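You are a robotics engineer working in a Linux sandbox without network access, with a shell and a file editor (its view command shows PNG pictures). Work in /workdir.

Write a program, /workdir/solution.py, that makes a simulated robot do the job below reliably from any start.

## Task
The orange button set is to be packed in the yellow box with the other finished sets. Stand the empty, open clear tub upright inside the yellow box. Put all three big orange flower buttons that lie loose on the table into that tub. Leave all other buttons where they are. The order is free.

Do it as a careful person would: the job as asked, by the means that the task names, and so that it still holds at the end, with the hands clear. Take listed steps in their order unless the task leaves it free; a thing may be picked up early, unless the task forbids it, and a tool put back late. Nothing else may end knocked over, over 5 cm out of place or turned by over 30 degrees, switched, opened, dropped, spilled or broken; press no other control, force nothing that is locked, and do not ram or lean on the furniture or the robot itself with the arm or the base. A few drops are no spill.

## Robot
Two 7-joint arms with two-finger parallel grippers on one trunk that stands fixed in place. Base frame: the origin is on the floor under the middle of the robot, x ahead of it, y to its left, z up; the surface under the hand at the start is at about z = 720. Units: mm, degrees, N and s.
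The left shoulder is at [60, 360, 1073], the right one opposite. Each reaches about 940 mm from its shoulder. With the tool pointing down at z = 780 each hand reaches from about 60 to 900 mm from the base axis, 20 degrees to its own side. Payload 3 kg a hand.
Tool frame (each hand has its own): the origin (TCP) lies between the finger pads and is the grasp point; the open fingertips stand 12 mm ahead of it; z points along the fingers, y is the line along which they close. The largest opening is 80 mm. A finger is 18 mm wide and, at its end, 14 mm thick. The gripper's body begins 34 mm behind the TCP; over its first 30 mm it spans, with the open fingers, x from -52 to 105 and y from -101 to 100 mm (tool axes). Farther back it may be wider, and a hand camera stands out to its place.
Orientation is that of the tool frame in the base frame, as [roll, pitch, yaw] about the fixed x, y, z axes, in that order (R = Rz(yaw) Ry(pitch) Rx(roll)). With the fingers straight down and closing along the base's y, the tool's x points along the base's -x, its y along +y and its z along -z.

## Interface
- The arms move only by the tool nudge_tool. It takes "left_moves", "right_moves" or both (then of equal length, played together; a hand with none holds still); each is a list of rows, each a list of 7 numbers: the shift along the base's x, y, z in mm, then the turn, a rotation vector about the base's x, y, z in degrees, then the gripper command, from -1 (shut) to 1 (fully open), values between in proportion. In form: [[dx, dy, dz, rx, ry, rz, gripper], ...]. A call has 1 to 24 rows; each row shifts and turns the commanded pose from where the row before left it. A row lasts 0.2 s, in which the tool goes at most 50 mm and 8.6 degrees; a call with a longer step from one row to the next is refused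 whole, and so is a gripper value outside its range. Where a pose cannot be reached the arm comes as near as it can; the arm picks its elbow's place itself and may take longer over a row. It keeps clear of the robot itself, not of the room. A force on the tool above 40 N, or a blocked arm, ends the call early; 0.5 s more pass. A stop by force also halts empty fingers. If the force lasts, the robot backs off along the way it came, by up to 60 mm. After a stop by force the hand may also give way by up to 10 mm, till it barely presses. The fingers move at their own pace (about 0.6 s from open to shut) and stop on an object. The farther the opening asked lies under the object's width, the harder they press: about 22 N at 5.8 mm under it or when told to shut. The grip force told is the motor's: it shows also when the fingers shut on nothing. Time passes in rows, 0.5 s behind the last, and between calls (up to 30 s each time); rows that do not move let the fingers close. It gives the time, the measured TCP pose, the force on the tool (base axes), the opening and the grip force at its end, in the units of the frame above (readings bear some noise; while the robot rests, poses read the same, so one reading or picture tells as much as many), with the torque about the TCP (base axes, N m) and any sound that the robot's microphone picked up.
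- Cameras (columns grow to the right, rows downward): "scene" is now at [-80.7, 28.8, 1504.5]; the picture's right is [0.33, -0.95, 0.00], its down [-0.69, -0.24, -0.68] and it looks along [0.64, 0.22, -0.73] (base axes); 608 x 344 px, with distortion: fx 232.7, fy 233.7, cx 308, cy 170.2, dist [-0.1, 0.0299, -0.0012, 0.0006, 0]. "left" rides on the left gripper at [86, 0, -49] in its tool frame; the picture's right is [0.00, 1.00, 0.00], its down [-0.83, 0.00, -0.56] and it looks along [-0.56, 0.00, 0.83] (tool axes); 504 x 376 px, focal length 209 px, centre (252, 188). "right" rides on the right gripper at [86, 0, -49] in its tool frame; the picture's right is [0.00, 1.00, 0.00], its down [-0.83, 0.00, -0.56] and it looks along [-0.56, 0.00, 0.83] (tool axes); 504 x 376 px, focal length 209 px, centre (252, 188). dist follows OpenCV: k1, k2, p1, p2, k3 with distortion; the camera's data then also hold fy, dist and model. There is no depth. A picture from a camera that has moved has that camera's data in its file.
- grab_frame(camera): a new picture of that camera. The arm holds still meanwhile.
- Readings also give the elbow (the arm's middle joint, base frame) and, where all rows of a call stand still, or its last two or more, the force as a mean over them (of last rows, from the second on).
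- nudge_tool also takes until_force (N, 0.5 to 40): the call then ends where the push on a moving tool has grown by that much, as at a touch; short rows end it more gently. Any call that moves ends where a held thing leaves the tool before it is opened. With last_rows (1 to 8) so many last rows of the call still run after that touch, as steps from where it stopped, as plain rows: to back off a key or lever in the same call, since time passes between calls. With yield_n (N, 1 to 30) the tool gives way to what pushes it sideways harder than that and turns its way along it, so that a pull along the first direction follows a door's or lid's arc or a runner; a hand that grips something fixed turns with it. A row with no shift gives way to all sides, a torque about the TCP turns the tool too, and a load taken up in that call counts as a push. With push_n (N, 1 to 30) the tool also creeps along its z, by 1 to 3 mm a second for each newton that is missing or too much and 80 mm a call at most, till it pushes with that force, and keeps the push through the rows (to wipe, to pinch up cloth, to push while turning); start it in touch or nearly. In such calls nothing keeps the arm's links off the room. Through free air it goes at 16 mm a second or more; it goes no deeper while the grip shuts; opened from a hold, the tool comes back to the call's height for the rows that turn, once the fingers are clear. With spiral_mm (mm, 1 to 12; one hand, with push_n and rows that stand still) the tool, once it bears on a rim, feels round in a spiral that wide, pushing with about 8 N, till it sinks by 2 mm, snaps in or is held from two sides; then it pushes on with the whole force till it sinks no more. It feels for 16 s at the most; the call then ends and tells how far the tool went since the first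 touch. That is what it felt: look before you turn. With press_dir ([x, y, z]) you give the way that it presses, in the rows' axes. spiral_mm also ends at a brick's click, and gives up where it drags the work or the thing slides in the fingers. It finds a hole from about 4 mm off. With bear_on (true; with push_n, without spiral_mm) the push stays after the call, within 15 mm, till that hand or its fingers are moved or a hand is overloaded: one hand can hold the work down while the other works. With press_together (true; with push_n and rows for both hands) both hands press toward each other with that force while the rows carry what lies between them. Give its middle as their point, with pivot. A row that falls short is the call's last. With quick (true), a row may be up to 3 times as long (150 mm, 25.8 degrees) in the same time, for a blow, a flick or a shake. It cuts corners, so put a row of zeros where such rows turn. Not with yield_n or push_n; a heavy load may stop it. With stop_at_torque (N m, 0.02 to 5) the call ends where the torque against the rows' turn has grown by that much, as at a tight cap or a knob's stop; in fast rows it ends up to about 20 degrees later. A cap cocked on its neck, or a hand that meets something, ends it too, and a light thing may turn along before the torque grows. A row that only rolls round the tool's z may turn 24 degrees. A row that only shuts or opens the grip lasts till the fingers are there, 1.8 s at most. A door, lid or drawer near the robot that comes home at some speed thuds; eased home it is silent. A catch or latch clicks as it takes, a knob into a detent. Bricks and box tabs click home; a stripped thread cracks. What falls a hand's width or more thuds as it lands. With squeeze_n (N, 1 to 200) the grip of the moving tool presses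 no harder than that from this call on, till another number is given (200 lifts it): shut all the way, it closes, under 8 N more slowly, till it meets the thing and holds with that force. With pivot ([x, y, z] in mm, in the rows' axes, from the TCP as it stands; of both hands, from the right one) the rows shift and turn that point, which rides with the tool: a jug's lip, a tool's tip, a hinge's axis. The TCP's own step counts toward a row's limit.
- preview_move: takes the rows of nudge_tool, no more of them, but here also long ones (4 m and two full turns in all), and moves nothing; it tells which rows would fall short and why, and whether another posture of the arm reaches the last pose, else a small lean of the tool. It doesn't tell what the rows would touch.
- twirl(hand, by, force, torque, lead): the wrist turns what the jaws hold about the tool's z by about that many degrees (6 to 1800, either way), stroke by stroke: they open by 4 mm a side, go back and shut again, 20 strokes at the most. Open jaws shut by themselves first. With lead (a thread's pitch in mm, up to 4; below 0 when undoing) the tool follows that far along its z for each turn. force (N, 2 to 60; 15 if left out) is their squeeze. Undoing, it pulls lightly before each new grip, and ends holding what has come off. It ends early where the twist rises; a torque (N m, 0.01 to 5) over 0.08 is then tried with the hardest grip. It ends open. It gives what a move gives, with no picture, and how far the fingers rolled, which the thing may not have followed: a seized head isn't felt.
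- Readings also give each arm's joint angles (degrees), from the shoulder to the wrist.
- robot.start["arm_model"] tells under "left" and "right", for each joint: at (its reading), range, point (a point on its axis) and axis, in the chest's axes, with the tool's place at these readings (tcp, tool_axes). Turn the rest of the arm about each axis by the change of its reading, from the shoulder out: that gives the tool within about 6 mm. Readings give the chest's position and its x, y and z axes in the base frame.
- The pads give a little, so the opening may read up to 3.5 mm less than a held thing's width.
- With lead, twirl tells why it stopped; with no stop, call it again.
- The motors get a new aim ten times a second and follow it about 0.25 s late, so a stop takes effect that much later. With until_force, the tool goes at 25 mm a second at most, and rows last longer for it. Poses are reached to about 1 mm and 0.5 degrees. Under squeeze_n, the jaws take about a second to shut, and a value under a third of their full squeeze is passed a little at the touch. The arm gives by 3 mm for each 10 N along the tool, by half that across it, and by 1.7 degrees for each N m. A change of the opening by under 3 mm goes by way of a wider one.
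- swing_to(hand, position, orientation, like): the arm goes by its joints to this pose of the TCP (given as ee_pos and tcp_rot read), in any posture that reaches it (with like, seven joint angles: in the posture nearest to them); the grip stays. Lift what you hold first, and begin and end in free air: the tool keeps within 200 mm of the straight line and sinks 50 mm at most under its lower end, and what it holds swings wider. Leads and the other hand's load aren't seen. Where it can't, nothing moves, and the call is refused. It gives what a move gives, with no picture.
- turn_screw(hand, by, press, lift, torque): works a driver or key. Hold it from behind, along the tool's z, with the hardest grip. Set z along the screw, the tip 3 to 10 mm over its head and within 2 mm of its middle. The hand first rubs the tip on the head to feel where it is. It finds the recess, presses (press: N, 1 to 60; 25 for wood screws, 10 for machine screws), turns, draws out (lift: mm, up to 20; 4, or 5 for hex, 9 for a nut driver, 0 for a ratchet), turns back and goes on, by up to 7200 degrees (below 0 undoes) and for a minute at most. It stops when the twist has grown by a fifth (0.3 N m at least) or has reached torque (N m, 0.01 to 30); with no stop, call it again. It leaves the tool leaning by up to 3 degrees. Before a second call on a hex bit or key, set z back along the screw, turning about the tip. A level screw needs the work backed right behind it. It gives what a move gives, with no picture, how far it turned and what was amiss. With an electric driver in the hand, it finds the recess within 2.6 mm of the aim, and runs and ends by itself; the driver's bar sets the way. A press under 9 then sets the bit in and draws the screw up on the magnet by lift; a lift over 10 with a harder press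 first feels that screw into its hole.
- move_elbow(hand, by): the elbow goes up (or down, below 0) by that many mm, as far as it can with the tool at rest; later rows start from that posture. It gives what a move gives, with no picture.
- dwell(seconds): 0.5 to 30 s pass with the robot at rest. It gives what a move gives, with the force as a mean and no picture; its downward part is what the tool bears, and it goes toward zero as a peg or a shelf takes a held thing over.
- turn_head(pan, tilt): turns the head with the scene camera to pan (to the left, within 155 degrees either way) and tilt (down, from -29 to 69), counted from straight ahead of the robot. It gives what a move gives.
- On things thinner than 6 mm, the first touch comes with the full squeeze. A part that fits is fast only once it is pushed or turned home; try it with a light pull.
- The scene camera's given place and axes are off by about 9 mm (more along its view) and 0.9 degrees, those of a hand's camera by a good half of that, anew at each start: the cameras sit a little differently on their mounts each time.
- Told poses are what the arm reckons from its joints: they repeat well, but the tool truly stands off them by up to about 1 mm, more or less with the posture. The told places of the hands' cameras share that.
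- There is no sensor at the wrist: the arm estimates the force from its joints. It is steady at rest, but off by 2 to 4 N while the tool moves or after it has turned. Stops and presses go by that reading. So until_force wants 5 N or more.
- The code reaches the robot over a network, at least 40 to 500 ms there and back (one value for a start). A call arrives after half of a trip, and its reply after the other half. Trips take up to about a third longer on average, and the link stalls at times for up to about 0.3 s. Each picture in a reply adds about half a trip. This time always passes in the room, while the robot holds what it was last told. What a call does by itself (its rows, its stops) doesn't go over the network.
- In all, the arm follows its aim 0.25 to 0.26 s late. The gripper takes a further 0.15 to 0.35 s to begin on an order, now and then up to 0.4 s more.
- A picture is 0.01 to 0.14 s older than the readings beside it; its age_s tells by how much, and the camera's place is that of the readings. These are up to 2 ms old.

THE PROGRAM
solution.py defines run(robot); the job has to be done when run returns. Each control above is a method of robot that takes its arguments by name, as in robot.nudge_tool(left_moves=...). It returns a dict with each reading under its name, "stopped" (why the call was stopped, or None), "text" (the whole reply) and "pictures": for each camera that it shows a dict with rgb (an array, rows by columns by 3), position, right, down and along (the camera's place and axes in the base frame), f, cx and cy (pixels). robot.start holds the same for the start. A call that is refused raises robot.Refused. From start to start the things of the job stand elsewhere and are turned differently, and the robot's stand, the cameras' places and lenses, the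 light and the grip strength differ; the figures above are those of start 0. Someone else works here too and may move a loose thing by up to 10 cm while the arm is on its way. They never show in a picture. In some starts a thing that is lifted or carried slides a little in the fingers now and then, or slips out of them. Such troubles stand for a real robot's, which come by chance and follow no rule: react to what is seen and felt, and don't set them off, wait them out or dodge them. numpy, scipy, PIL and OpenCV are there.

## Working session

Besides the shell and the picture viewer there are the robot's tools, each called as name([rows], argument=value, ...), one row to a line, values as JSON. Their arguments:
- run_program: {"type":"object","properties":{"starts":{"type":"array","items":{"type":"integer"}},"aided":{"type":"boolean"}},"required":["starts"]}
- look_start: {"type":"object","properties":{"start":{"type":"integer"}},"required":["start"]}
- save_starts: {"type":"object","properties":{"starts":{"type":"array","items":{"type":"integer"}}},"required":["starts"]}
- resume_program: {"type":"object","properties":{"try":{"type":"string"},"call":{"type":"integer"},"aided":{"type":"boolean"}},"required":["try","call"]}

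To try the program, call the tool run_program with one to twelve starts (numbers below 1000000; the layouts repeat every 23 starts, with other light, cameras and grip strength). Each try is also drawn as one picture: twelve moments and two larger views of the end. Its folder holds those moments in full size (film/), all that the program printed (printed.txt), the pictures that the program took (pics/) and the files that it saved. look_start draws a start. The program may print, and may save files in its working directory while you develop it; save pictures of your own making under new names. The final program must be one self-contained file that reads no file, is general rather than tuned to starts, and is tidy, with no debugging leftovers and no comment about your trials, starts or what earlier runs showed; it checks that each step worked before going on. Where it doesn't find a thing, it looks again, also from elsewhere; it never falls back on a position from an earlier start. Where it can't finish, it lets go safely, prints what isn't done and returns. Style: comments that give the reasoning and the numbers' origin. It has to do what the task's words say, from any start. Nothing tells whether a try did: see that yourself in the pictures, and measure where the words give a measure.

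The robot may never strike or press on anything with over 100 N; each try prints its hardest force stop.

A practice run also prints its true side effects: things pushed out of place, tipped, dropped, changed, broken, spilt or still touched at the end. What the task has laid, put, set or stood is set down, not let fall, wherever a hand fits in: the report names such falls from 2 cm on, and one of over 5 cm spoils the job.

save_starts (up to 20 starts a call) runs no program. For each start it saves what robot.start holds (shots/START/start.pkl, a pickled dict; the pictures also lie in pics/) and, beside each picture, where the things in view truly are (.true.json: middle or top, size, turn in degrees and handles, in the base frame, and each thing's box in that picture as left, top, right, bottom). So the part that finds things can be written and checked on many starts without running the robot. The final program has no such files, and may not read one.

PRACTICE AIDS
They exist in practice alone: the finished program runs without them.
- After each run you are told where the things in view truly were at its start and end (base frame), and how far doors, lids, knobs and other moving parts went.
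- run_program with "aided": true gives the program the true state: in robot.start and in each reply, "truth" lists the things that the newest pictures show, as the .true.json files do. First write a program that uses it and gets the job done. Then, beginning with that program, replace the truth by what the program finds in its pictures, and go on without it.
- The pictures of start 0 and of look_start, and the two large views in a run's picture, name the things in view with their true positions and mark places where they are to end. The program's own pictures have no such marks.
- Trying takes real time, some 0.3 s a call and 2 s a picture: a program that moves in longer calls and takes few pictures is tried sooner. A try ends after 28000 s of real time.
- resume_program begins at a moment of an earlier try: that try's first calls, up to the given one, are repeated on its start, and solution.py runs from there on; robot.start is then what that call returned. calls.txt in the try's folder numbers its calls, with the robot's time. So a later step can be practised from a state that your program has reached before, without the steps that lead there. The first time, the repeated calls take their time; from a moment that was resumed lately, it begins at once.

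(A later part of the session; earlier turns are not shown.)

run_program(starts=[16100,16102,16104,16106,16108,16110,16112,16114,16116,16118,16120,16122])

```text
start 16100: the program ran to its end; ended at 188 s after 105 calls; force stops 0; side effects: none; picture: runs/056_start16100/film.png
truly, at the start (base frame, mm): sorting tub middle [369.0, -98.0, 740.0], turned -171.0 degrees; yellow box top [642.0, 171.0, 722.0], turned -86.0 degrees; 20 mm spare flower button middle [481.0, -192.0, 722.0], turned -166.0 degrees; 20 mm spare flower button middle [397.0, 144.0, 722.0], turned 157.0 degrees; 20 mm spare flower button middle [486.0, -126.0, 722.0], turned -66.0 degrees; yellow box middle [642.0, 171.0, 761.0], turned -86.0 degrees; 18 mm spare button middle [530.0, -240.0, 722.0], turned -90.0 degrees; 12 mm button middle [596.0, 185.0, 729.0], turned -59.0 degrees; 12 mm button middle [600.0, 172.0, 729.0], turned -75.0 degrees; 12 mm button middle [577.0, 181.0, 724.0], turned -80.0 degrees; grey button bag middle [612.0, 168.0, 727.0], its own corners [[622.0, 216.0, 724.0], [574.0, 199.0, 732.0], [600.0, 126.0, 727.0], [648.0, 143.0, 722.0]], 100% lying open; pink button bag middle [600.0, 166.0, 724.0], its own corners [[580.0, 212.0, 724.0], [551.0, 169.0, 727.0], [615.0, 125.0, 723.0], [644.0, 167.0, 722.0]], 100% lying open; silver button bag middle [636.0, 159.0, 732.0], its own corners [[684.0, 151.0, 730.0], [665.0, 197.0, 743.0], [593.0, 169.0, 736.0], [612.0, 123.0, 724.0]], 100% lying open; orange button bag middle [632.0, 183.0, 728.0], its own corners [[680.0, 177.0, 722.0], [658.0, 224.0, 726.0], [589.0, 191.0, 734.0], [610.0, 144.0, 729.0]], 100% lying open; green button bag middle [689.0, 171.0, 732.0], its own corners [[663.0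, 213.0, 738.0], [640.0, 168.0, 729.0], [709.0, 133.0, 726.0], [733.0, 178.0, 736.0]], 100% lying open; mint button bag middle [684.0, 177.0, 729.0], its own corners [[708.0, 134.0, 723.0], [733.0, 178.0, 732.0], [665.0, 216.0, 734.0], [640.0, 171.0, 729.0]], 100% lying open
truly, at the end (base frame, mm): sorting tub middle [641.0, 183.0, 754.0], turned -86.0 degrees; yellow box top [642.0, 171.0, 722.0], turned -86.0 degrees; 20 mm spare flower button middle [650.0, 171.0, 739.0], turned -177.0 degrees; 20 mm spare flower button middle [632.0, 183.0, 738.0], turned 164.0 degrees; 20 mm spare flower button middle [649.0, 195.0, 738.0], turned -82.0 degrees; 15 mm domed button middle [635.0, -489.0, 727.0], turned -26.0 degrees; 15 mm button middle [648.0, -476.0, 730.0], turned 48.0 degrees; 12.5 mm button middle [616.0, -343.0, 722.0], turned -50.0 degrees; mixed button tub middle [693.0, -467.0, 745.0], turned -93.0 degrees; mixed button tub lid middle [697.0, -463.0, 723.0], turned -93.0 degrees; 18 mm spare button middle [530.0, -240.0, 722.0], turned -90.0 degrees; 12 mm button middle [584.0, 191.0, 724.0], turned -67.0 degrees; 12 mm button middle [604.0, 195.0, 727.0], turned -52.0 degrees; 12 mm button middle [615.0, 198.0, 725.0], turned -75.0 degrees; 12 mm button middle [596.0, 185.0, 729.0], turned -60.0 degrees; 12 mm button middle [577.0, 181.0, 724.0], turned -80.0 degrees
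Looking again, as a button is no longer where it was seen
Done.

start 16102: the program ran to its end; ended at 180 s after 91 calls; force stops 0; side effects: none; picture: runs/056_start16102/film.png
truly, at the start (base frame, mm): sorting tub middle [275.0, 5.0, 740.0], turned -178.0 degrees; yellow box top [668.0, 154.0, 722.0], turned -87.0 degrees; 20 mm spare flower button middle [487.0, -101.0, 722.0], turned -6.0 degrees; 20 mm spare flower button middle [457.0, -58.0, 722.0], turned -4.0 degrees; 20 mm spare flower button middle [385.0, -233.0, 722.0], turned 109.0 degrees; yellow box middle [668.0, 154.0, 761.0], turned -87.0 degrees; 12 mm button middle [603.0, 153.0, 724.0], turned -69.0 degrees; 12 mm button middle [626.0, 156.0, 729.0], turned -75.0 degrees; 12 mm button middle [622.0, 169.0, 729.0], turned -60.0 degrees; 12 mm button middle [603.0, 166.0, 724.0], turned -81.0 degrees; 12 mm button middle [613.0, 145.0, 724.0], turned -64.0 degrees; 12 mm button middle [614.0, 158.0, 724.0], turned -89.0 degrees; 12 mm button middle [611.0, 175.0, 724.0], turned -68.0 degrees; pink button bag middle [626.0, 150.0, 724.0], its own corners [[607.0, 196.0, 725.0], [577.0, 154.0, 727.0], [640.0, 109.0, 723.0], [670.0, 151.0, 723.0]], 100% lying open; grey button bag middle [638.0, 152.0, 727.0], its own corners [[649.0, 200.0, 724.0], [600.0, 183.0, 732.0], [625.0, 110.0, 727.0], [674.0, 127.0, 722.0]], 100% lying open; 12 mm button middle [630.0, 179.0, 727.0], turned -53.0 degrees
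truly, at the end (base frame, mm): sorting tub middle [667.0, 165.0, 754.0], turned -87.0 degrees; yellow box top [668.0, 154.0, 722.0], turned -87.0 degrees; 20 mm spare flower button middle [660.0, 165.0, 738.0], turned 157.0 degrees; 20 mm spare flower button middle [680.0, 151.0, 739.0], turned -178.0 degrees; 20 mm spare flower button middle [676.0, 185.0, 738.0], turned -103.0 degrees; 15 mm domed button middle [585.0, -489.0, 727.0], turned -26.0 degrees; 15 mm button middle [598.0, -476.0, 730.0], turned 48.0 degrees; 15 mm flower button middle [601.0, -434.0, 733.0], turned -57.0 degrees; 12.5 mm domed button middle [604.0, -454.0, 730.0], turned 135.0 degrees; 15 mm flower button middle [615.0, -474.0, 730.0], turned 102.0 degrees; 15 mm flower button middle [619.0, -463.0, 733.0], turned -81.0 degrees; 12.5 mm button middle [571.0, -384.0, 722.0], turned -70.0 degrees; 15 mm flower button middle [631.0, -477.0, 731.0], turned -61.0 degrees; mixed button tub middle [643.0, -467.0, 745.0], turned -93.0 degrees; 15 mm button middle [631.0, -436.0, 730.0], turned 103.0 degrees; 15 mm button middle [641.0, -448.0, 732.0], turned -117.0 degrees
Done.

start 16104: the program ran to its end; ended at 246 s after 130 calls; force stops 0; side effects: none; picture: runs/056_start16104/film.png
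truly, at the start (base frame, mm): sorting tub middle [422.0, -212.0, 740.0], turned -72.0 degrees; yellow box top [671.0, 176.0, 722.0], turned -88.0 degrees; 20 mm spare flower button middle [744.0, -253.0, 722.0], turned 0.0 degrees; 20 mm spare flower button middle [449.0, -358.0, 722.0], turned -32.0 degrees; yellow box middle [671.0, 176.0, 761.0], turned -88.0 degrees; silver button bag middle [664.0, 164.0, 732.0], its own corners [[712.0, 154.0, 730.0], [695.0, 201.0, 743.0], [622.0, 176.0, 736.0], [640.0, 129.0, 724.0]], 100% lying open; 12 mm domed button middle [662.0, 169.0, 731.0], turned -80.0 degrees; 12 mm domed button middle [672.0, 172.0, 732.0], turned -81.0 degrees; 12 mm domed button middle [660.0, 158.0, 729.0], turned -80.0 degrees; 12 mm button middle [640.0, 174.0, 729.0], turned -75.0 degrees; 12 mm button middle [629.0, 178.0, 729.0], turned -77.0 degrees; 12 mm domed button middle [681.0, 164.0, 730.0], turned -75.0 degrees; 12 mm domed button middle [671.0, 160.0, 729.0], turned -79.0 degrees; 12 mm button middle [637.0, 188.0, 729.0], turned -61.0 degrees; 12 mm domed button middle [665.0, 148.0, 727.0], turned -57.0 degrees; grey button bag middle [641.0, 174.0, 727.0], its own corners [[653.0, 222.0, 724.0], [604.0, 206.0, 732.0], [627.0, 132.0, 727.0], [676.0, 148.0, 722.0]], 100% lying open
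truly, at the end (base frame, mm): sorting tub middle [671.0, 190.0, 754.0], turned -88.0 degrees; yellow box top [671.0, 176.0, 722.0], turned -88.0 degrees; 20 mm spare flower button middle [708.0, 193.0, 743.0], turned -179.0 degrees; 20 mm spare flower button middle [703.0, 207.0, 739.0], turned -36.0 degrees; 20 mm spare flower button middle [708.0, 175.0, 740.0], turned -35.0 degrees; 15 mm domed button middle [635.0, -489.0, 727.0], turned -26.0 degrees; 15 mm button middle [648.0, -476.0, 730.0], turned 48.0 degrees; 15 mm flower button middle [668.0, -463.0, 733.0], turned -81.0 degrees; 15 mm flower button middle [681.0, -477.0, 731.0], turned -61.0 degrees; mixed button tub middle [693.0, -467.0, 745.0], turned -93.0 degrees; mixed button tub lid middle [697.0, -463.0, 723.0], turned -93.0 degrees; 18 mm spare button middle [530.0, -240.0, 722.0], turned -90.0 degrees; 12 mm button middle [614.0, 198.0, 724.0], turned -69.0 degrees; 12 mm button middle [633.0, 201.0, 727.0], turned -54.0 degrees; 12 mm button middle [607.0, 188.0, 724.0], turned -82.0 degrees; 12 mm button middle [626.0, 191.0, 729.0], turned -62.0 degrees
Looking again, as a button is no longer where it was seen
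Looking again, as the right hand lost what it held
Done.

start 16106: the program ran to its end; ended at 163 s after 88 calls; force stops 0; side effects: none; picture: runs/056_start16106/film.png
truly, at the start (base frame, mm): sorting tub middle [229.0, 44.0, 740.0], turned -21.0 degrees; yellow box top [618.0, 204.0, 722.0], turned -87.0 degrees; 20 mm spare flower button middle [523.0, -231.0, 722.0], turned -4.0 degrees; 20 mm spare flower button middle [512.0, -87.0, 722.0], turned -69.0 degrees; yellow box middle [618.0, 204.0, 761.0], turned -87.0 degrees; 12 mm button middle [572.0, 219.0, 729.0], turned -60.0 degrees; 12 mm button middle [576.0, 206.0, 729.0], turned -75.0 degrees; 12 mm button middle [553.0, 215.0, 724.0], turned -81.0 degrees; 12 mm button middle [553.0, 203.0, 724.0], turned -69.0 degrees; 12 mm button middle [584.0, 215.0, 729.0], turned -59.0 degrees; 12 mm button middle [561.0, 225.0, 724.0], turned -68.0 degrees; 12 mm button middle [580.0, 229.0, 727.0], turned -53.0 degrees; 12 mm button middle [564.0, 208.0, 724.0], turned -89.0 degrees; 12 mm button middle [563.0, 195.0, 724.0], turned -64.0 degrees; grey button bag middle [588.0, 202.0, 727.0], its own corners [[599.0, 250.0, 724.0], [550.0, 233.0, 732.0], [575.0, 160.0, 727.0], [624.0, 176.0, 722.0]], 100% lying open; pink button bag middle [576.0, 200.0, 724.0], its own corners [[557.0, 246.0, 725.0], [527.0, 203.0, 727.0], [590.0, 158.0, 723.0], [620.0, 201.0, 723.0]], 100% lying open
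truly, at the end (base frame, mm): sorting tub middle [616.0, 218.0, 754.0], turned -88.0 degrees; yellow box top [618.0, 204.0, 722.0], turned -87.0 degrees; 20 mm spare flower button middle [624.0, 218.0, 738.0], turned -69.0 degrees; 20 mm spare flower button middle [608.0, 202.0, 738.0], turned -107.0 degrees; 20 mm spare flower button middle [607.0, 230.0, 737.0], turned -115.0 degrees; 15 mm domed button middle [535.0, -439.0, 727.0], turned -26.0 degrees; 15 mm button middle [548.0, -426.0, 730.0], turned 48.0 degrees; 15 mm domed button middle [549.0, -438.0, 729.0], turned 84.0 degrees; 12.5 mm flower button middle [536.0, -408.0, 728.0], turned -63.0 degrees; 15 mm flower button middle [565.0, -424.0, 730.0], turned 102.0 degrees; 12.5 mm domed button middle [554.0, -404.0, 730.0], turned 135.0 degrees; 15 mm flower button middle [568.0, -413.0, 733.0], turned -81.0 degrees; 12.5 mm domed button middle [543.0, -398.0, 727.0], turned 167.0 degrees; 15 mm flower button middle [551.0, -384.0, 733.0], turned -57.0 degrees; 12.5 mm domed button middle [590.0, -445.0, 734.0], turned -161.0 degrees; mixed button tub middle [593.0, -417.0, 745.0], turned -93.0 degrees
Done.

start 16108: the program ran to its end; ended at 204 s after 120 calls; force stops 0; side effects: none; picture: runs/056_start16108/film.png
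truly, at the start (base frame, mm): sorting tub middle [370.0, -137.0, 740.0], turned -93.0 degrees; yellow box top [718.0, 154.0, 722.0], turned -87.0 degrees; 20 mm spare flower button middle [519.0, -204.0, 722.0], turned 147.0 degrees; 20 mm spare flower button middle [305.0, 175.0, 722.0], turned -55.0 degrees; 20 mm spare flower button middle [488.0, -203.0, 722.0], turned -132.0 degrees; yellow box middle [718.0, 154.0, 761.0], turned -87.0 degrees; 12 mm button middle [653.0, 165.0, 724.0], turned -81.0 degrees; 12 mm button middle [653.0, 153.0, 724.0], turned -69.0 degrees; pink button bag middle [676.0, 150.0, 724.0], its own corners [[657.0, 196.0, 725.0], [627.0, 153.0, 727.0], [690.0, 108.0, 723.0], [720.0, 151.0, 723.0]], 100% lying open; grey button bag middle [688.0, 152.0, 727.0], its own corners [[699.0, 200.0, 724.0], [650.0, 183.0, 732.0], [675.0, 110.0, 727.0], [724.0, 126.0, 722.0]], 100% lying open; silver button bag middle [711.0, 143.0, 732.0], its own corners [[760.0, 135.0, 731.0], [740.0, 181.0, 744.0], [669.0, 153.0, 736.0], [688.0, 107.0, 724.0]], 100% lying open; orange button bag middle [708.0, 167.0, 728.0], its own corners [[756.0, 160.0, 722.0], [735.0, 207.0, 726.0], [665.0, 175.0, 734.0], [686.0, 128.0, 729.0]], 100% lying open; 12.5 mm button middle [616.0, -343.0, 722.0], turned -50.0 degrees; 12.5 mm button middle [642.0, -362.0, 722.0], turned -90.0 degrees; 12.5 mm button middle [621.0, -384.0, 722.0], turned -70.0 degrees; 15 mm flower button middle [651.0, -434.0, 733.0], turned -57.0 degrees
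truly, at the end (base frame, mm): sorting tub middle [720.0, 169.0, 755.0], turned -86.0 degrees; yellow box top [718.0, 154.0, 722.0], turned -87.0 degrees; 20 mm spare flower button middle [711.0, 150.0, 739.0], turned 146.0 degrees; 20 mm spare flower button middle [710.0, 183.0, 737.0], turned -120.0 degrees; 20 mm spare flower button middle [727.0, 172.0, 739.0], turned -139.0 degrees; 15 mm domed button middle [635.0, -489.0, 727.0], turned -26.0 degrees; 15 mm button middle [648.0, -476.0, 730.0], turned 48.0 degrees; 12.5 mm button middle [621.0, -384.0, 722.0], turned -70.0 degrees; 12.5 mm button middle [616.0, -343.0, 722.0], turned -50.0 degrees; 15 mm flower button middle [681.0, -477.0, 731.0], turned -61.0 degrees; mixed button tub middle [693.0, -467.0, 745.0], turned -93.0 degrees; mixed button tub lid middle [697.0, -463.0, 723.0], turned -93.0 degrees; 18 mm spare button middle [530.0, -240.0, 722.0], turned -90.0 degrees; unzipped bag middle [699.0, -227.0, 721.0], its own corners [[719.0, -182.0, 721.0], [667.0, -189.0, 720.0], [678.0, -266.0, 721.0], [729.0, -259.0, 721.0]], 100% lying open
Done.

start 16110: the program ran to its end; ended at 243 s after 115 calls; force stops 0; side effects: none; picture: runs/056_start16110/film.png
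truly, at the start (base frame, mm): sorting tub middle [298.0, -37.0, 740.0], turned -4.0 degrees; yellow box top [668.0, 154.0, 722.0], turned -87.0 degrees; 20 mm spare flower button middle [474.0, -171.0, 722.0], turned 135.0 degrees; 20 mm spare flower button middle [254.0, 218.0, 722.0], turned -117.0 degrees; 20 mm spare flower button middle [587.0, -217.0, 722.0], turned -103.0 degrees; yellow box middle [668.0, 154.0, 761.0], turned -87.0 degrees; 12 mm button middle [622.0, 169.0, 729.0], turned -60.0 degrees; 12 mm button middle [626.0, 156.0, 729.0], turned -75.0 degrees; 12 mm button middle [611.0, 175.0, 724.0], turned -68.0 degrees; 12 mm button middle [603.0, 166.0, 724.0], turned -81.0 degrees; 12 mm button middle [603.0, 153.0, 724.0], turned -69.0 degrees; 12 mm button middle [614.0, 158.0, 724.0], turned -89.0 degrees; grey button bag middle [638.0, 152.0, 727.0], its own corners [[649.0, 200.0, 724.0], [600.0, 183.0, 732.0], [625.0, 110.0, 727.0], [674.0, 127.0, 722.0]], 100% lying open; 12 mm button middle [613.0, 145.0, 724.0], turned -64.0 degrees; pink button bag middle [626.0, 150.0, 724.0], its own corners [[607.0, 196.0, 725.0], [577.0, 154.0, 727.0], [640.0, 109.0, 723.0], [670.0, 151.0, 723.0]], 100% lying open; orange button bag middle [658.0, 167.0, 728.0], its own corners [[706.0, 161.0, 722.0], [685.0, 207.0, 726.0], [615.0, 175.0, 734.0], [636.0, 128.0, 729.0]], 100% lying open
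truly, at the end (base frame, mm): sorting tub middle [667.0, 166.0, 754.0], turned 92.0 degrees; yellow box top [668.0, 154.0, 722.0], turned -87.0 degrees; 20 mm spare flower button middle [699.0, 182.0, 741.0], turned -103.0 degrees; 20 mm spare flower button middle [693.0, 165.0, 739.0], turned 123.0 degrees; 20 mm spare flower button middle [699.0, 148.0, 741.0], turned -172.0 degrees; 15 mm domed button middle [585.0, -489.0, 727.0], turned -26.0 degrees; 15 mm button middle [598.0, -476.0, 730.0], turned 48.0 degrees; 15 mm flower button middle [601.0, -434.0, 733.0], turned -57.0 degrees; 15 mm flower button middle [619.0, -463.0, 733.0], turned -81.0 degrees; 12.5 mm button middle [571.0, -384.0, 722.0], turned -70.0 degrees; 15 mm flower button middle [631.0, -477.0, 731.0], turned -61.0 degrees; mixed button tub middle [643.0, -467.0, 745.0], turned -93.0 degrees; 15 mm button middle [631.0, -436.0, 730.0], turned 103.0 degrees; 12.5 mm button middle [566.0, -343.0, 722.0], turned -50.0 degrees; 12.5 mm button middle [592.0, -362.0, 722.0], turned -90.0 degrees; 15 mm flower button middle [655.0, -454.0, 732.0], turned 149.0 degrees
Looking again, as the right hand lost what it held
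Done.

start 16112: the program ran to its end; ended at 201 s after 90 calls; force stops 0; side effects: none; picture: runs/056_start16112/film.png
truly, at the start (base frame, mm): sorting tub middle [421.0, -4.0, 740.0], turned -42.0 degrees; yellow box top [668.0, 154.0, 722.0], turned -87.0 degrees; 20 mm spare flower button middle [418.0, -159.0, 722.0], turned 168.0 degrees; 20 mm spare flower button middle [505.0, -169.0, 722.0], turned -55.0 degrees; yellow box middle [668.0, 154.0, 761.0], turned -87.0 degrees; 12 mm button middle [622.0, 169.0, 729.0], turned -60.0 degrees; 12 mm button middle [611.0, 175.0, 724.0], turned -68.0 degrees; 12 mm button middle [603.0, 165.0, 724.0], turned -81.0 degrees; 12 mm button middle [630.0, 179.0, 727.0], turned -53.0 degrees; 12 mm button middle [626.0, 155.0, 729.0], turned -75.0 degrees; 12 mm button middle [634.0, 165.0, 729.0], turned -59.0 degrees; 12 mm button middle [603.0, 153.0, 724.0], turned -69.0 degrees; 12 mm button middle [614.0, 158.0, 724.0], turned -89.0 degrees; 12 mm button middle [641.0, 182.0, 725.0], turned -75.0 degrees; 12 mm button middle [613.0, 145.0, 724.0], turned -64.0 degrees; grey button bag middle [638.0, 152.0, 727.0], its own corners [[649.0, 200.0, 724.0], [600.0, 183.0, 732.0], [625.0, 110.0, 727.0], [674.0, 126.0, 722.0]], 100% lying open
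truly, at the end (base frame, mm): sorting tub middle [667.0, 169.0, 754.0], turned -86.0 degrees; yellow box top [668.0, 154.0, 722.0], turned -87.0 degrees; 20 mm spare flower button middle [675.0, 170.0, 738.0], turned -169.0 degrees; 20 mm spare flower button middle [658.0, 152.0, 738.0], turned -87.0 degrees; 20 mm spare flower button middle [659.0, 184.0, 737.0], turned -50.0 degrees; 15 mm domed button middle [585.0, -489.0, 727.0], turned -26.0 degrees; 15 mm button middle [598.0, -476.0, 730.0], turned 48.0 degrees; 15 mm flower button middle [601.0, -434.0, 733.0], turned -57.0 degrees; 12.5 mm domed button middle [593.0, -448.0, 727.0], turned 167.0 degrees; 12.5 mm domed button middle [604.0, -454.0, 730.0], turned 135.0 degrees; 15 mm flower button middle [618.0, -463.0, 733.0], turned -81.0 degrees; 12.5 mm button middle [571.0, -384.0, 722.0], turned -70.0 degrees; 15 mm flower button middle [631.0, -477.0, 731.0], turned -61.0 degrees; mixed button tub middle [643.0, -467.0, 745.0], turned -93.0 degrees; 15 mm button middle [631.0, -436.0, 730.0], turned 103.0 degrees; 12.5 mm button middle [566.0, -343.0, 722.0], turned -50.0 degrees
Done.

start 16114: the program ran to its end; ended at 211 s after 107 calls; force stops 0; side effects: none; picture: runs/056_start16114/film.png
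truly, at the start (base frame, mm): sorting tub middle [282.0, -161.0, 740.0], turned 159.0 degrees; yellow box top [645.0, 124.0, 722.0], turned 93.0 degrees; 20 mm spare flower button middle [596.0, -388.0, 722.0], turned 62.0 degrees; 20 mm spare flower button middle [497.0, 38.0, 722.0], turned 133.0 degrees; 20 mm spare flower button middle [574.0, -240.0, 722.0], turned 11.0 degrees; 12.5 mm button middle [566.0, -393.0, 722.0], turned -50.0 degrees; 18 mm spare button middle [480.0, -290.0, 722.0], turned -90.0 degrees; 12.5 mm button middle [571.0, -434.0, 722.0], turned -70.0 degrees; 12.5 mm button middle [592.0, -412.0, 722.0], turned -90.0 degrees; 15 mm flower button middle [601.0, -484.0, 733.0], turned -57.0 degrees; 12.5 mm domed button middle [604.0, -504.0, 730.0], turned 135.0 degrees; 15 mm button middle [598.0, -526.0, 730.0], turned 48.0 degrees; 15 mm domed button middle [585.0, -539.0, 727.0], turned -26.0 degrees; 15 mm flower button middle [619.0, -513.0, 733.0], turned -81.0 degrees; yellow box middle [645.0, 124.0, 761.0], turned 93.0 degrees; 15 mm button middle [631.0, -486.0, 730.0], turned 103.0 degrees
truly, at the end (base frame, mm): sorting tub middle [646.0, 111.0, 754.0], turned 94.0 degrees; yellow box top [645.0, 124.0, 722.0], turned 93.0 degrees; 20 mm spare flower button middle [652.0, 110.0, 738.0], turned 116.0 degrees; 20 mm spare flower button middle [634.0, 122.0, 739.0], turned -178.0 degrees; 20 mm spare flower button middle [631.0, 97.0, 738.0], turned 6.0 degrees; 15 mm flower button middle [601.0, -484.0, 733.0], turned -57.0 degrees; 12.5 mm button middle [571.0, -434.0, 722.0], turned -70.0 degrees; 12.5 mm domed button middle [593.0, -498.0, 727.0], turned 167.0 degrees; 15 mm domed button middle [585.0, -539.0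, 727.0], turned -26.0 degrees; 15 mm button middle [598.0, -526.0, 730.0], turned 48.0 degrees; 12.5 mm domed button middle [604.0, -504.0, 730.0], turned 135.0 degrees; 12.5 mm button middle [566.0, -393.0, 722.0], turned -50.0 degrees; 15 mm flower button middle [619.0, -513.0, 733.0], turned -81.0 degrees; 12.5 mm button middle [592.0, -412.0, 722.0], turned -90.0 degrees; 12.5 mm button middle [631.0, -508.0, 733.0], turned 28.0 degrees; 15 mm button middle [631.0, -486.0, 730.0], turned 103.0 degrees
Done.

start 16116: the program ran to its end; ended at 220 s after 110 calls; force stops 1, the hardest at 40 N; side effects: none; picture: runs/056_start16116/film.png
truly, at the start (base frame, mm): sorting tub middle [434.0, -12.0, 740.0], turned -171.0 degrees; yellow box top [618.0, 204.0, 722.0], turned -87.0 degrees; 20 mm spare flower button middle [457.0, -330.0, 722.0], turned -3.0 degrees; 20 mm spare flower button middle [275.0, -45.0, 722.0], turned -93.0 degrees; 20 mm spare flower button middle [250.0, -57.0, 722.0], turned 168.0 degrees; 12.5 mm button middle [516.0, -293.0, 722.0], turned -50.0 degrees; yellow box middle [618.0, 204.0, 761.0], turned -87.0 degrees; 12.5 mm button middle [542.0, -312.0, 722.0], turned -90.0 degrees; 18 mm spare button middle [430.0, -190.0, 722.0], turned -90.0 degrees; 12.5 mm button middle [521.0, -334.0, 722.0], turned -70.0 degrees; unzipped bag middle [599.0, -177.0, 721.0], its own corners [[619.0, -132.0, 721.0], [567.0, -139.0, 720.0], [578.0, -216.0, 721.0], [629.0, -209.0, 721.0]], 100% lying open; 15 mm flower button middle [551.0, -384.0, 733.0], turned -57.0 degrees; silver button bag middle [611.0, 193.0, 732.0], its own corners [[660.0, 185.0, 731.0], [640.0, 231.0, 744.0], [569.0, 203.0, 736.0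], [588.0, 157.0, 724.0]], 100% lying open; 12 mm domed button middle [609.0, 198.0, 732.0], turned -78.0 degrees; 12 mm domed button middle [619.0, 202.0, 732.0], turned -78.0 degrees; 12 mm domed button middle [607.0, 187.0, 729.0], turned -78.0 degrees
truly, at the end (base frame, mm): sorting tub middle [615.0, 220.0, 754.0], turned 94.0 degrees; yellow box top [618.0, 204.0, 722.0], turned -87.0 degrees; 20 mm spare flower button middle [608.0, 200.0, 738.0], turned -90.0 degrees; 20 mm spare flower button middle [607.0, 229.0, 737.0], turned -178.0 degrees; 20 mm spare flower button middle [625.0, 219.0, 738.0], turned 62.0 degrees; 15 mm domed button middle [535.0, -439.0, 727.0], turned -26.0 degrees; 15 mm button middle [548.0, -426.0, 730.0], turned 48.0 degrees; 15 mm domed button middle [549.0, -438.0, 729.0], turned 84.0 degrees; 15 mm flower button middle [565.0, -424.0, 730.0], turned 102.0 degrees; 12.5 mm domed button middle [554.0, -404.0, 730.0], turned 135.0 degrees; 15 mm flower button middle [568.0, -413.0, 733.0], turned -81.0 degrees; 12.5 mm domed button middle [543.0, -398.0, 727.0], turned 167.0 degrees; 15 mm flower button middle [551.0, -384.0, 733.0], turned -57.0 degrees; 12.5 mm domed button middle [590.0, -445.0, 734.0], turned -161.0 degrees; mixed button tub middle [593.0, -417.0, 745.0], turned -93.0 degrees; 15 mm flower button middle [581.0, -427.0, 731.0], turned -61.0 degrees
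Looking again, as the fingers did not get hold of a button
Done.

start 16118: the program ran to its end; ended at 181 s after 90 calls; force stops 0; side effects: none; picture: runs/056_start16118/film.png
truly, at the start (base frame, mm): sorting tub middle [378.0, -9.0, 740.0], turned -153.0 degrees; yellow box top [668.0, 154.0, 722.0], turned -87.0 degrees; 20 mm spare flower button middle [699.0, -284.0, 722.0], turned 163.0 degrees; 20 mm spare flower button middle [545.0, -96.0, 722.0], turned 89.0 degrees; 20 mm spare flower button middle [589.0, -170.0, 722.0], turned 46.0 degrees; yellow box middle [668.0, 154.0, 761.0], turned -87.0 degrees; 12 mm button middle [622.0, 169.0, 729.0], turned -60.0 degrees; 12 mm button middle [630.0, 179.0, 727.0], turned -53.0 degrees; 12 mm button middle [634.0, 165.0, 729.0], turned -59.0 degrees; 12 mm button middle [611.0, 175.0, 724.0], turned -68.0 degrees; 12 mm button middle [626.0, 155.0, 729.0], turned -75.0 degrees; 12 mm button middle [603.0, 165.0, 724.0], turned -81.0 degrees; 12 mm button middle [641.0, 182.0, 725.0], turned -75.0 degrees; 12 mm button middle [614.0, 158.0, 724.0], turned -89.0 degrees; 12 mm button middle [603.0, 153.0, 724.0], turned -69.0 degrees; 12 mm button middle [645.0, 170.0, 727.0], turned -86.0 degrees
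truly, at the end (base frame, mm): sorting tub middle [666.0, 164.0, 755.0], turned -87.0 degrees; yellow box top [668.0, 154.0, 722.0], turned -87.0 degrees; 20 mm spare flower button middle [681.0, 149.0, 739.0], turned -160.0 degrees; 20 mm spare flower button middle [673.0, 181.0, 739.0], turned 73.0 degrees; 20 mm spare flower button middle [657.0, 162.0, 738.0], turned 110.0 degrees; 15 mm domed button middle [585.0, -489.0, 727.0], turned -26.0 degrees; 15 mm button middle [598.0, -476.0, 730.0], turned 48.0 degrees; 15 mm flower button middle [601.0, -434.0, 733.0], turned -57.0 degrees; 12.5 mm domed button middle [604.0, -454.0, 730.0], turned 135.0 degrees; 15 mm flower button middle [615.0, -474.0, 730.0], turned 102.0 degrees; 15 mm flower button middle [618.0, -463.0, 733.0], turned -81.0 degrees; 12.5 mm button middle [571.0, -384.0, 722.0], turned -70.0 degrees; 12.5 mm button middle [631.0, -459.0, 733.0], turned 28.0 degrees; 15 mm flower button middle [631.0, -477.0, 731.0], turned -61.0 degrees; mixed button tub middle [643.0, -467.0, 745.0], turned -93.0 degrees; 15 mm button middle [631.0, -436.0, 730.0], turned 103.0 degrees
Done.

start 16120: the program ran to its end; ended at 171 s after 92 calls; force stops 0; side effects: none; picture: runs/056_start16120/film.png
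truly, at the start (base frame, mm): sorting tub middle [477.0, -92.0, 740.0], turned 4.0 degrees; yellow box top [668.0, 104.0, 722.0], turned -87.0 degrees; 20 mm spare flower button middle [405.0, -236.0, 722.0], turned -118.0 degrees; 20 mm spare flower button middle [394.0, -337.0, 722.0], turned 118.0 degrees; yellow box middle [668.0, 104.0, 761.0], turned -87.0 degrees; 12 mm button middle [622.0, 119.0, 729.0], turned -60.0 degrees; 12 mm button middle [630.0, 129.0, 727.0], turned -53.0 degrees; 12 mm button middle [634.0, 115.0, 729.0], turned -59.0 degrees; 12 mm button middle [626.0, 105.0, 729.0], turned -75.0 degrees; 12 mm button middle [641.0, 132.0, 725.0], turned -75.0 degrees; 12 mm button middle [645.0, 120.0, 727.0], turned -86.0 degrees; 12 mm button middle [695.0, 125.0, 734.0], turned -62.0 degrees; 12 mm button middle [637.0, 102.0, 729.0], turned -74.0 degrees; 12 mm domed button middle [659.0, 98.0, 732.0], turned -78.0 degrees; 12 mm domed button middle [669.0, 102.0, 732.0], turned -78.0 degrees; orange button bag middle [658.0, 117.0, 728.0], its own corners [[706.0, 110.0, 722.0], [685.0, 157.0, 726.0], [615.0, 125.0, 734.0], [636.0, 78.0, 729.0]], 100% lying open
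truly, at the end (base frame, mm): sorting tub middle [666.0, 115.0, 754.0], turned -86.0 degrees; yellow box top [668.0, 104.0, 722.0], turned -87.0 degrees; 20 mm spare flower button middle [659.0, 100.0, 738.0], turned 111.0 degrees; 20 mm spare flower button middle [677.0, 113.0, 738.0], turned 40.0 degrees; 20 mm spare flower button middle [652.0, 125.0, 738.0], turned -69.0 degrees; 15 mm flower button middle [601.0, -484.0, 733.0], turned -57.0 degrees; 12.5 mm button middle [571.0, -434.0, 722.0], turned -70.0 degrees; 15 mm domed button middle [585.0, -539.0, 727.0], turned -26.0 degrees; 15 mm button middle [598.0, -526.0, 730.0], turned 48.0 degrees; 12.5 mm domed button middle [604.0, -504.0, 730.0], turned 135.0 degrees; 12.5 mm button middle [566.0, -393.0, 722.0], turned -50.0 degrees; 15 mm flower button middle [618.0, -513.0, 733.0], turned -81.0 degrees; 12.5 mm button middle [592.0, -412.0, 722.0], turned -90.0 degrees; 12.5 mm button middle [631.0, -509.0, 733.0], turned 28.0 degrees; 15 mm button middle [631.0, -486.0, 730.0], turned 103.0 degrees; mixed button tub middle [643.0, -517.0, 745.0], turned -93.0 degrees
Done.

start 16122: the program ran to its end; ended at 194 s after 105 calls; force stops 0; side effects: none; picture: runs/056_start16122/film.png
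truly, at the start (base frame, mm): sorting tub middle [379.0, -224.0, 740.0], turned -26.0 degrees; yellow box top [668.0, 154.0, 722.0], turned -87.0 degrees; 20 mm spare flower button middle [706.0, -206.0, 722.0], turned -131.0 degrees; 20 mm spare flower button middle [476.0, -105.0, 722.0], turned 75.0 degrees; 18 mm spare button middle [480.0, -240.0, 722.0], turned -90.0 degrees; 12.5 mm button middle [566.0, -343.0, 722.0], turned -50.0 degrees; yellow box middle [668.0, 154.0, 761.0], turned -87.0 degrees; 12.5 mm button middle [592.0, -362.0, 722.0], turned -90.0 degrees; 12.5 mm button middle [571.0, -384.0, 722.0], turned -70.0 degrees; 15 mm flower button middle [601.0, -434.0, 733.0], turned -57.0 degrees; unzipped bag middle [649.0, -227.0, 721.0], its own corners [[669.0, -182.0, 721.0], [617.0, -189.0, 720.0], [628.0, -266.0, 721.0], [679.0, -259.0, 721.0]], 100% lying open; 12 mm button middle [603.0, 165.0, 724.0], turned -81.0 degrees; grey button bag middle [638.0, 152.0, 727.0], its own corners [[649.0, 200.0, 724.0], [600.0, 183.0, 732.0], [625.0, 110.0, 727.0], [674.0, 126.0, 722.0]], 100% lying open; pink button bag middle [626.0, 150.0, 724.0], its own corners [[607.0, 196.0, 725.0], [577.0, 153.0, 727.0], [640.0, 108.0, 723.0], [670.0, 151.0, 723.0]], 100% lying open; silver button bag middle [661.0, 143.0, 732.0], its own corners [[710.0, 135.0, 731.0], [690.0, 181.0, 744.0], [619.0, 153.0, 736.0], [638.0, 107.0, 724.0]], 100% lying open; empty zip bag middle [618.0, 31.0, 723.0], its own corners [[595.0, 75.0, 720.0], [569.0, 30.0, 721.0], [636.0, -9.0, 723.0], [663.0, 36.0, 723.0]], 100% lying open
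truly, at the end (base frame, mm): sorting tub middle [668.0, 170.0, 754.0], turned -87.0 degrees; yellow box top [668.0, 154.0, 722.0], turned -87.0 degrees; 20 mm spare flower button middle [675.0, 170.0, 738.0], turned -69.0 degrees; 20 mm spare flower button middle [659.0, 183.0, 737.0], turned 180.0 degrees; 20 mm spare flower button middle [661.0, 150.0, 738.0], turned 78.0 degrees; 15 mm domed button middle [585.0, -489.0, 727.0], turned -26.0 degrees; 15 mm button middle [598.0, -476.0, 730.0], turned 48.0 degrees; 15 mm domed button middle [599.0, -488.0, 729.0], turned 84.0 degrees; 15 mm flower button middle [601.0, -434.0, 733.0], turned -57.0 degrees; 12.5 mm domed button middle [593.0, -448.0, 727.0], turned 167.0 degrees; 12.5 mm domed button middle [604.0, -454.0, 730.0], turned 135.0 degrees; 15 mm flower button middle [615.0, -474.0, 730.0], turned 102.0 degrees; 15 mm flower button middle [618.0, -463.0, 733.0], turned -81.0 degrees; 12.5 mm button middle [571.0, -384.0, 722.0], turned -70.0 degrees; 15 mm flower button middle [631.0, -477.0, 731.0], turned -61.0 degrees; mixed button tub middle [643.0, -467.0, 745.0], turned -93.0 degrees
Done.
```

```bash
cd /workdir; cmp solution.py runs/056_start16100/solution.py && cmp solution.py backup/v053.py && echo "solution.py is the version that ran"; python3 - <<'EOF'
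import glob,os
from PIL import Image, ImageDraw
runs=sorted(glob.glob('runs/056_*'))
M=Image.new('RGB',(4*340,3*260))
for k,r in enumerate(runs):
    f=sorted(glob.glob(r+'/pics/*_left.png'),key=lambda p:int(os.path.basename(p).split('_')[0]))[-1]
    im=Image.open(f).convert('RGB').crop((110,30,394,247)).resize((340,260),Image.LANCZOS)
    ImageDraw.Draw(im).text((4,4),r[-5:],fill=(255,0,0))
    M.paste(im,(k%4*340,k//4*260))
M.save('dev/final056.png')
EOF
```

```text
solution.py is the version that ran
```

View /workdir/dev/final056.png

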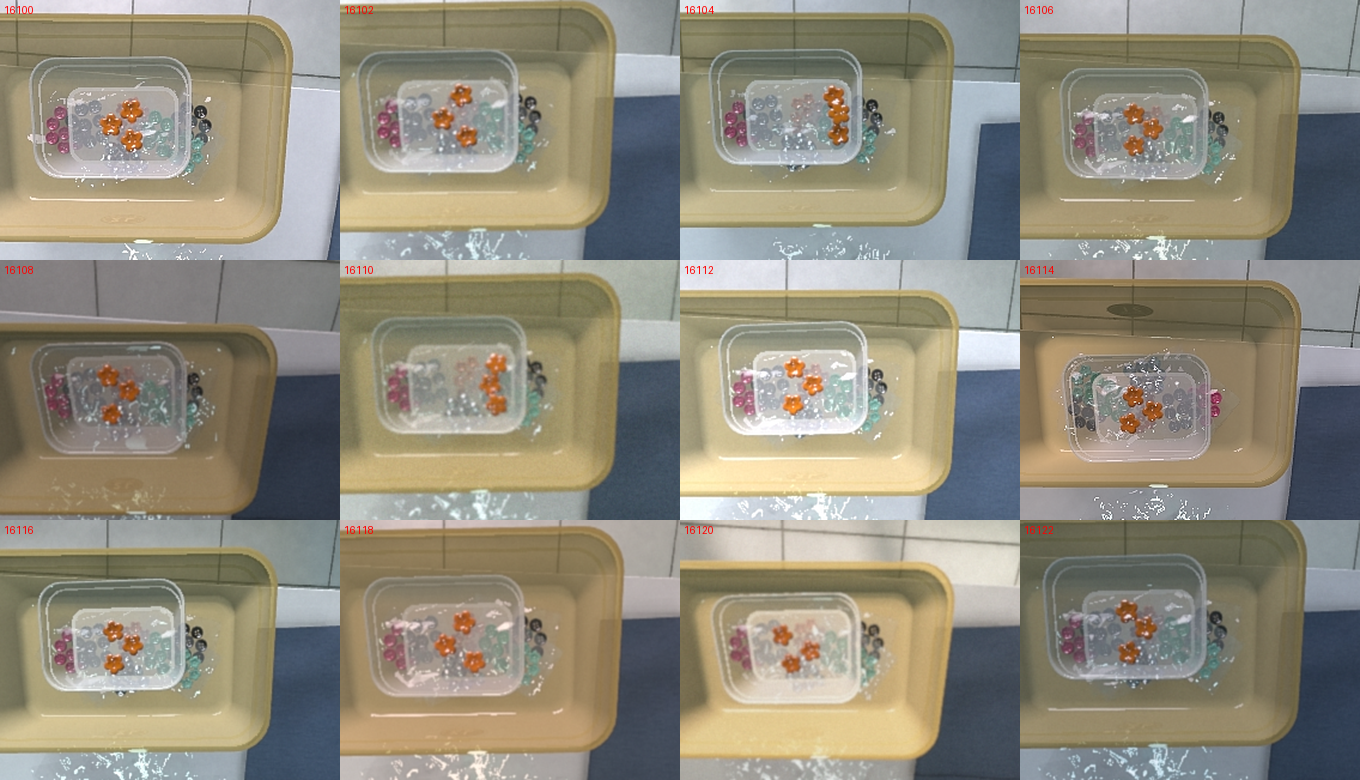

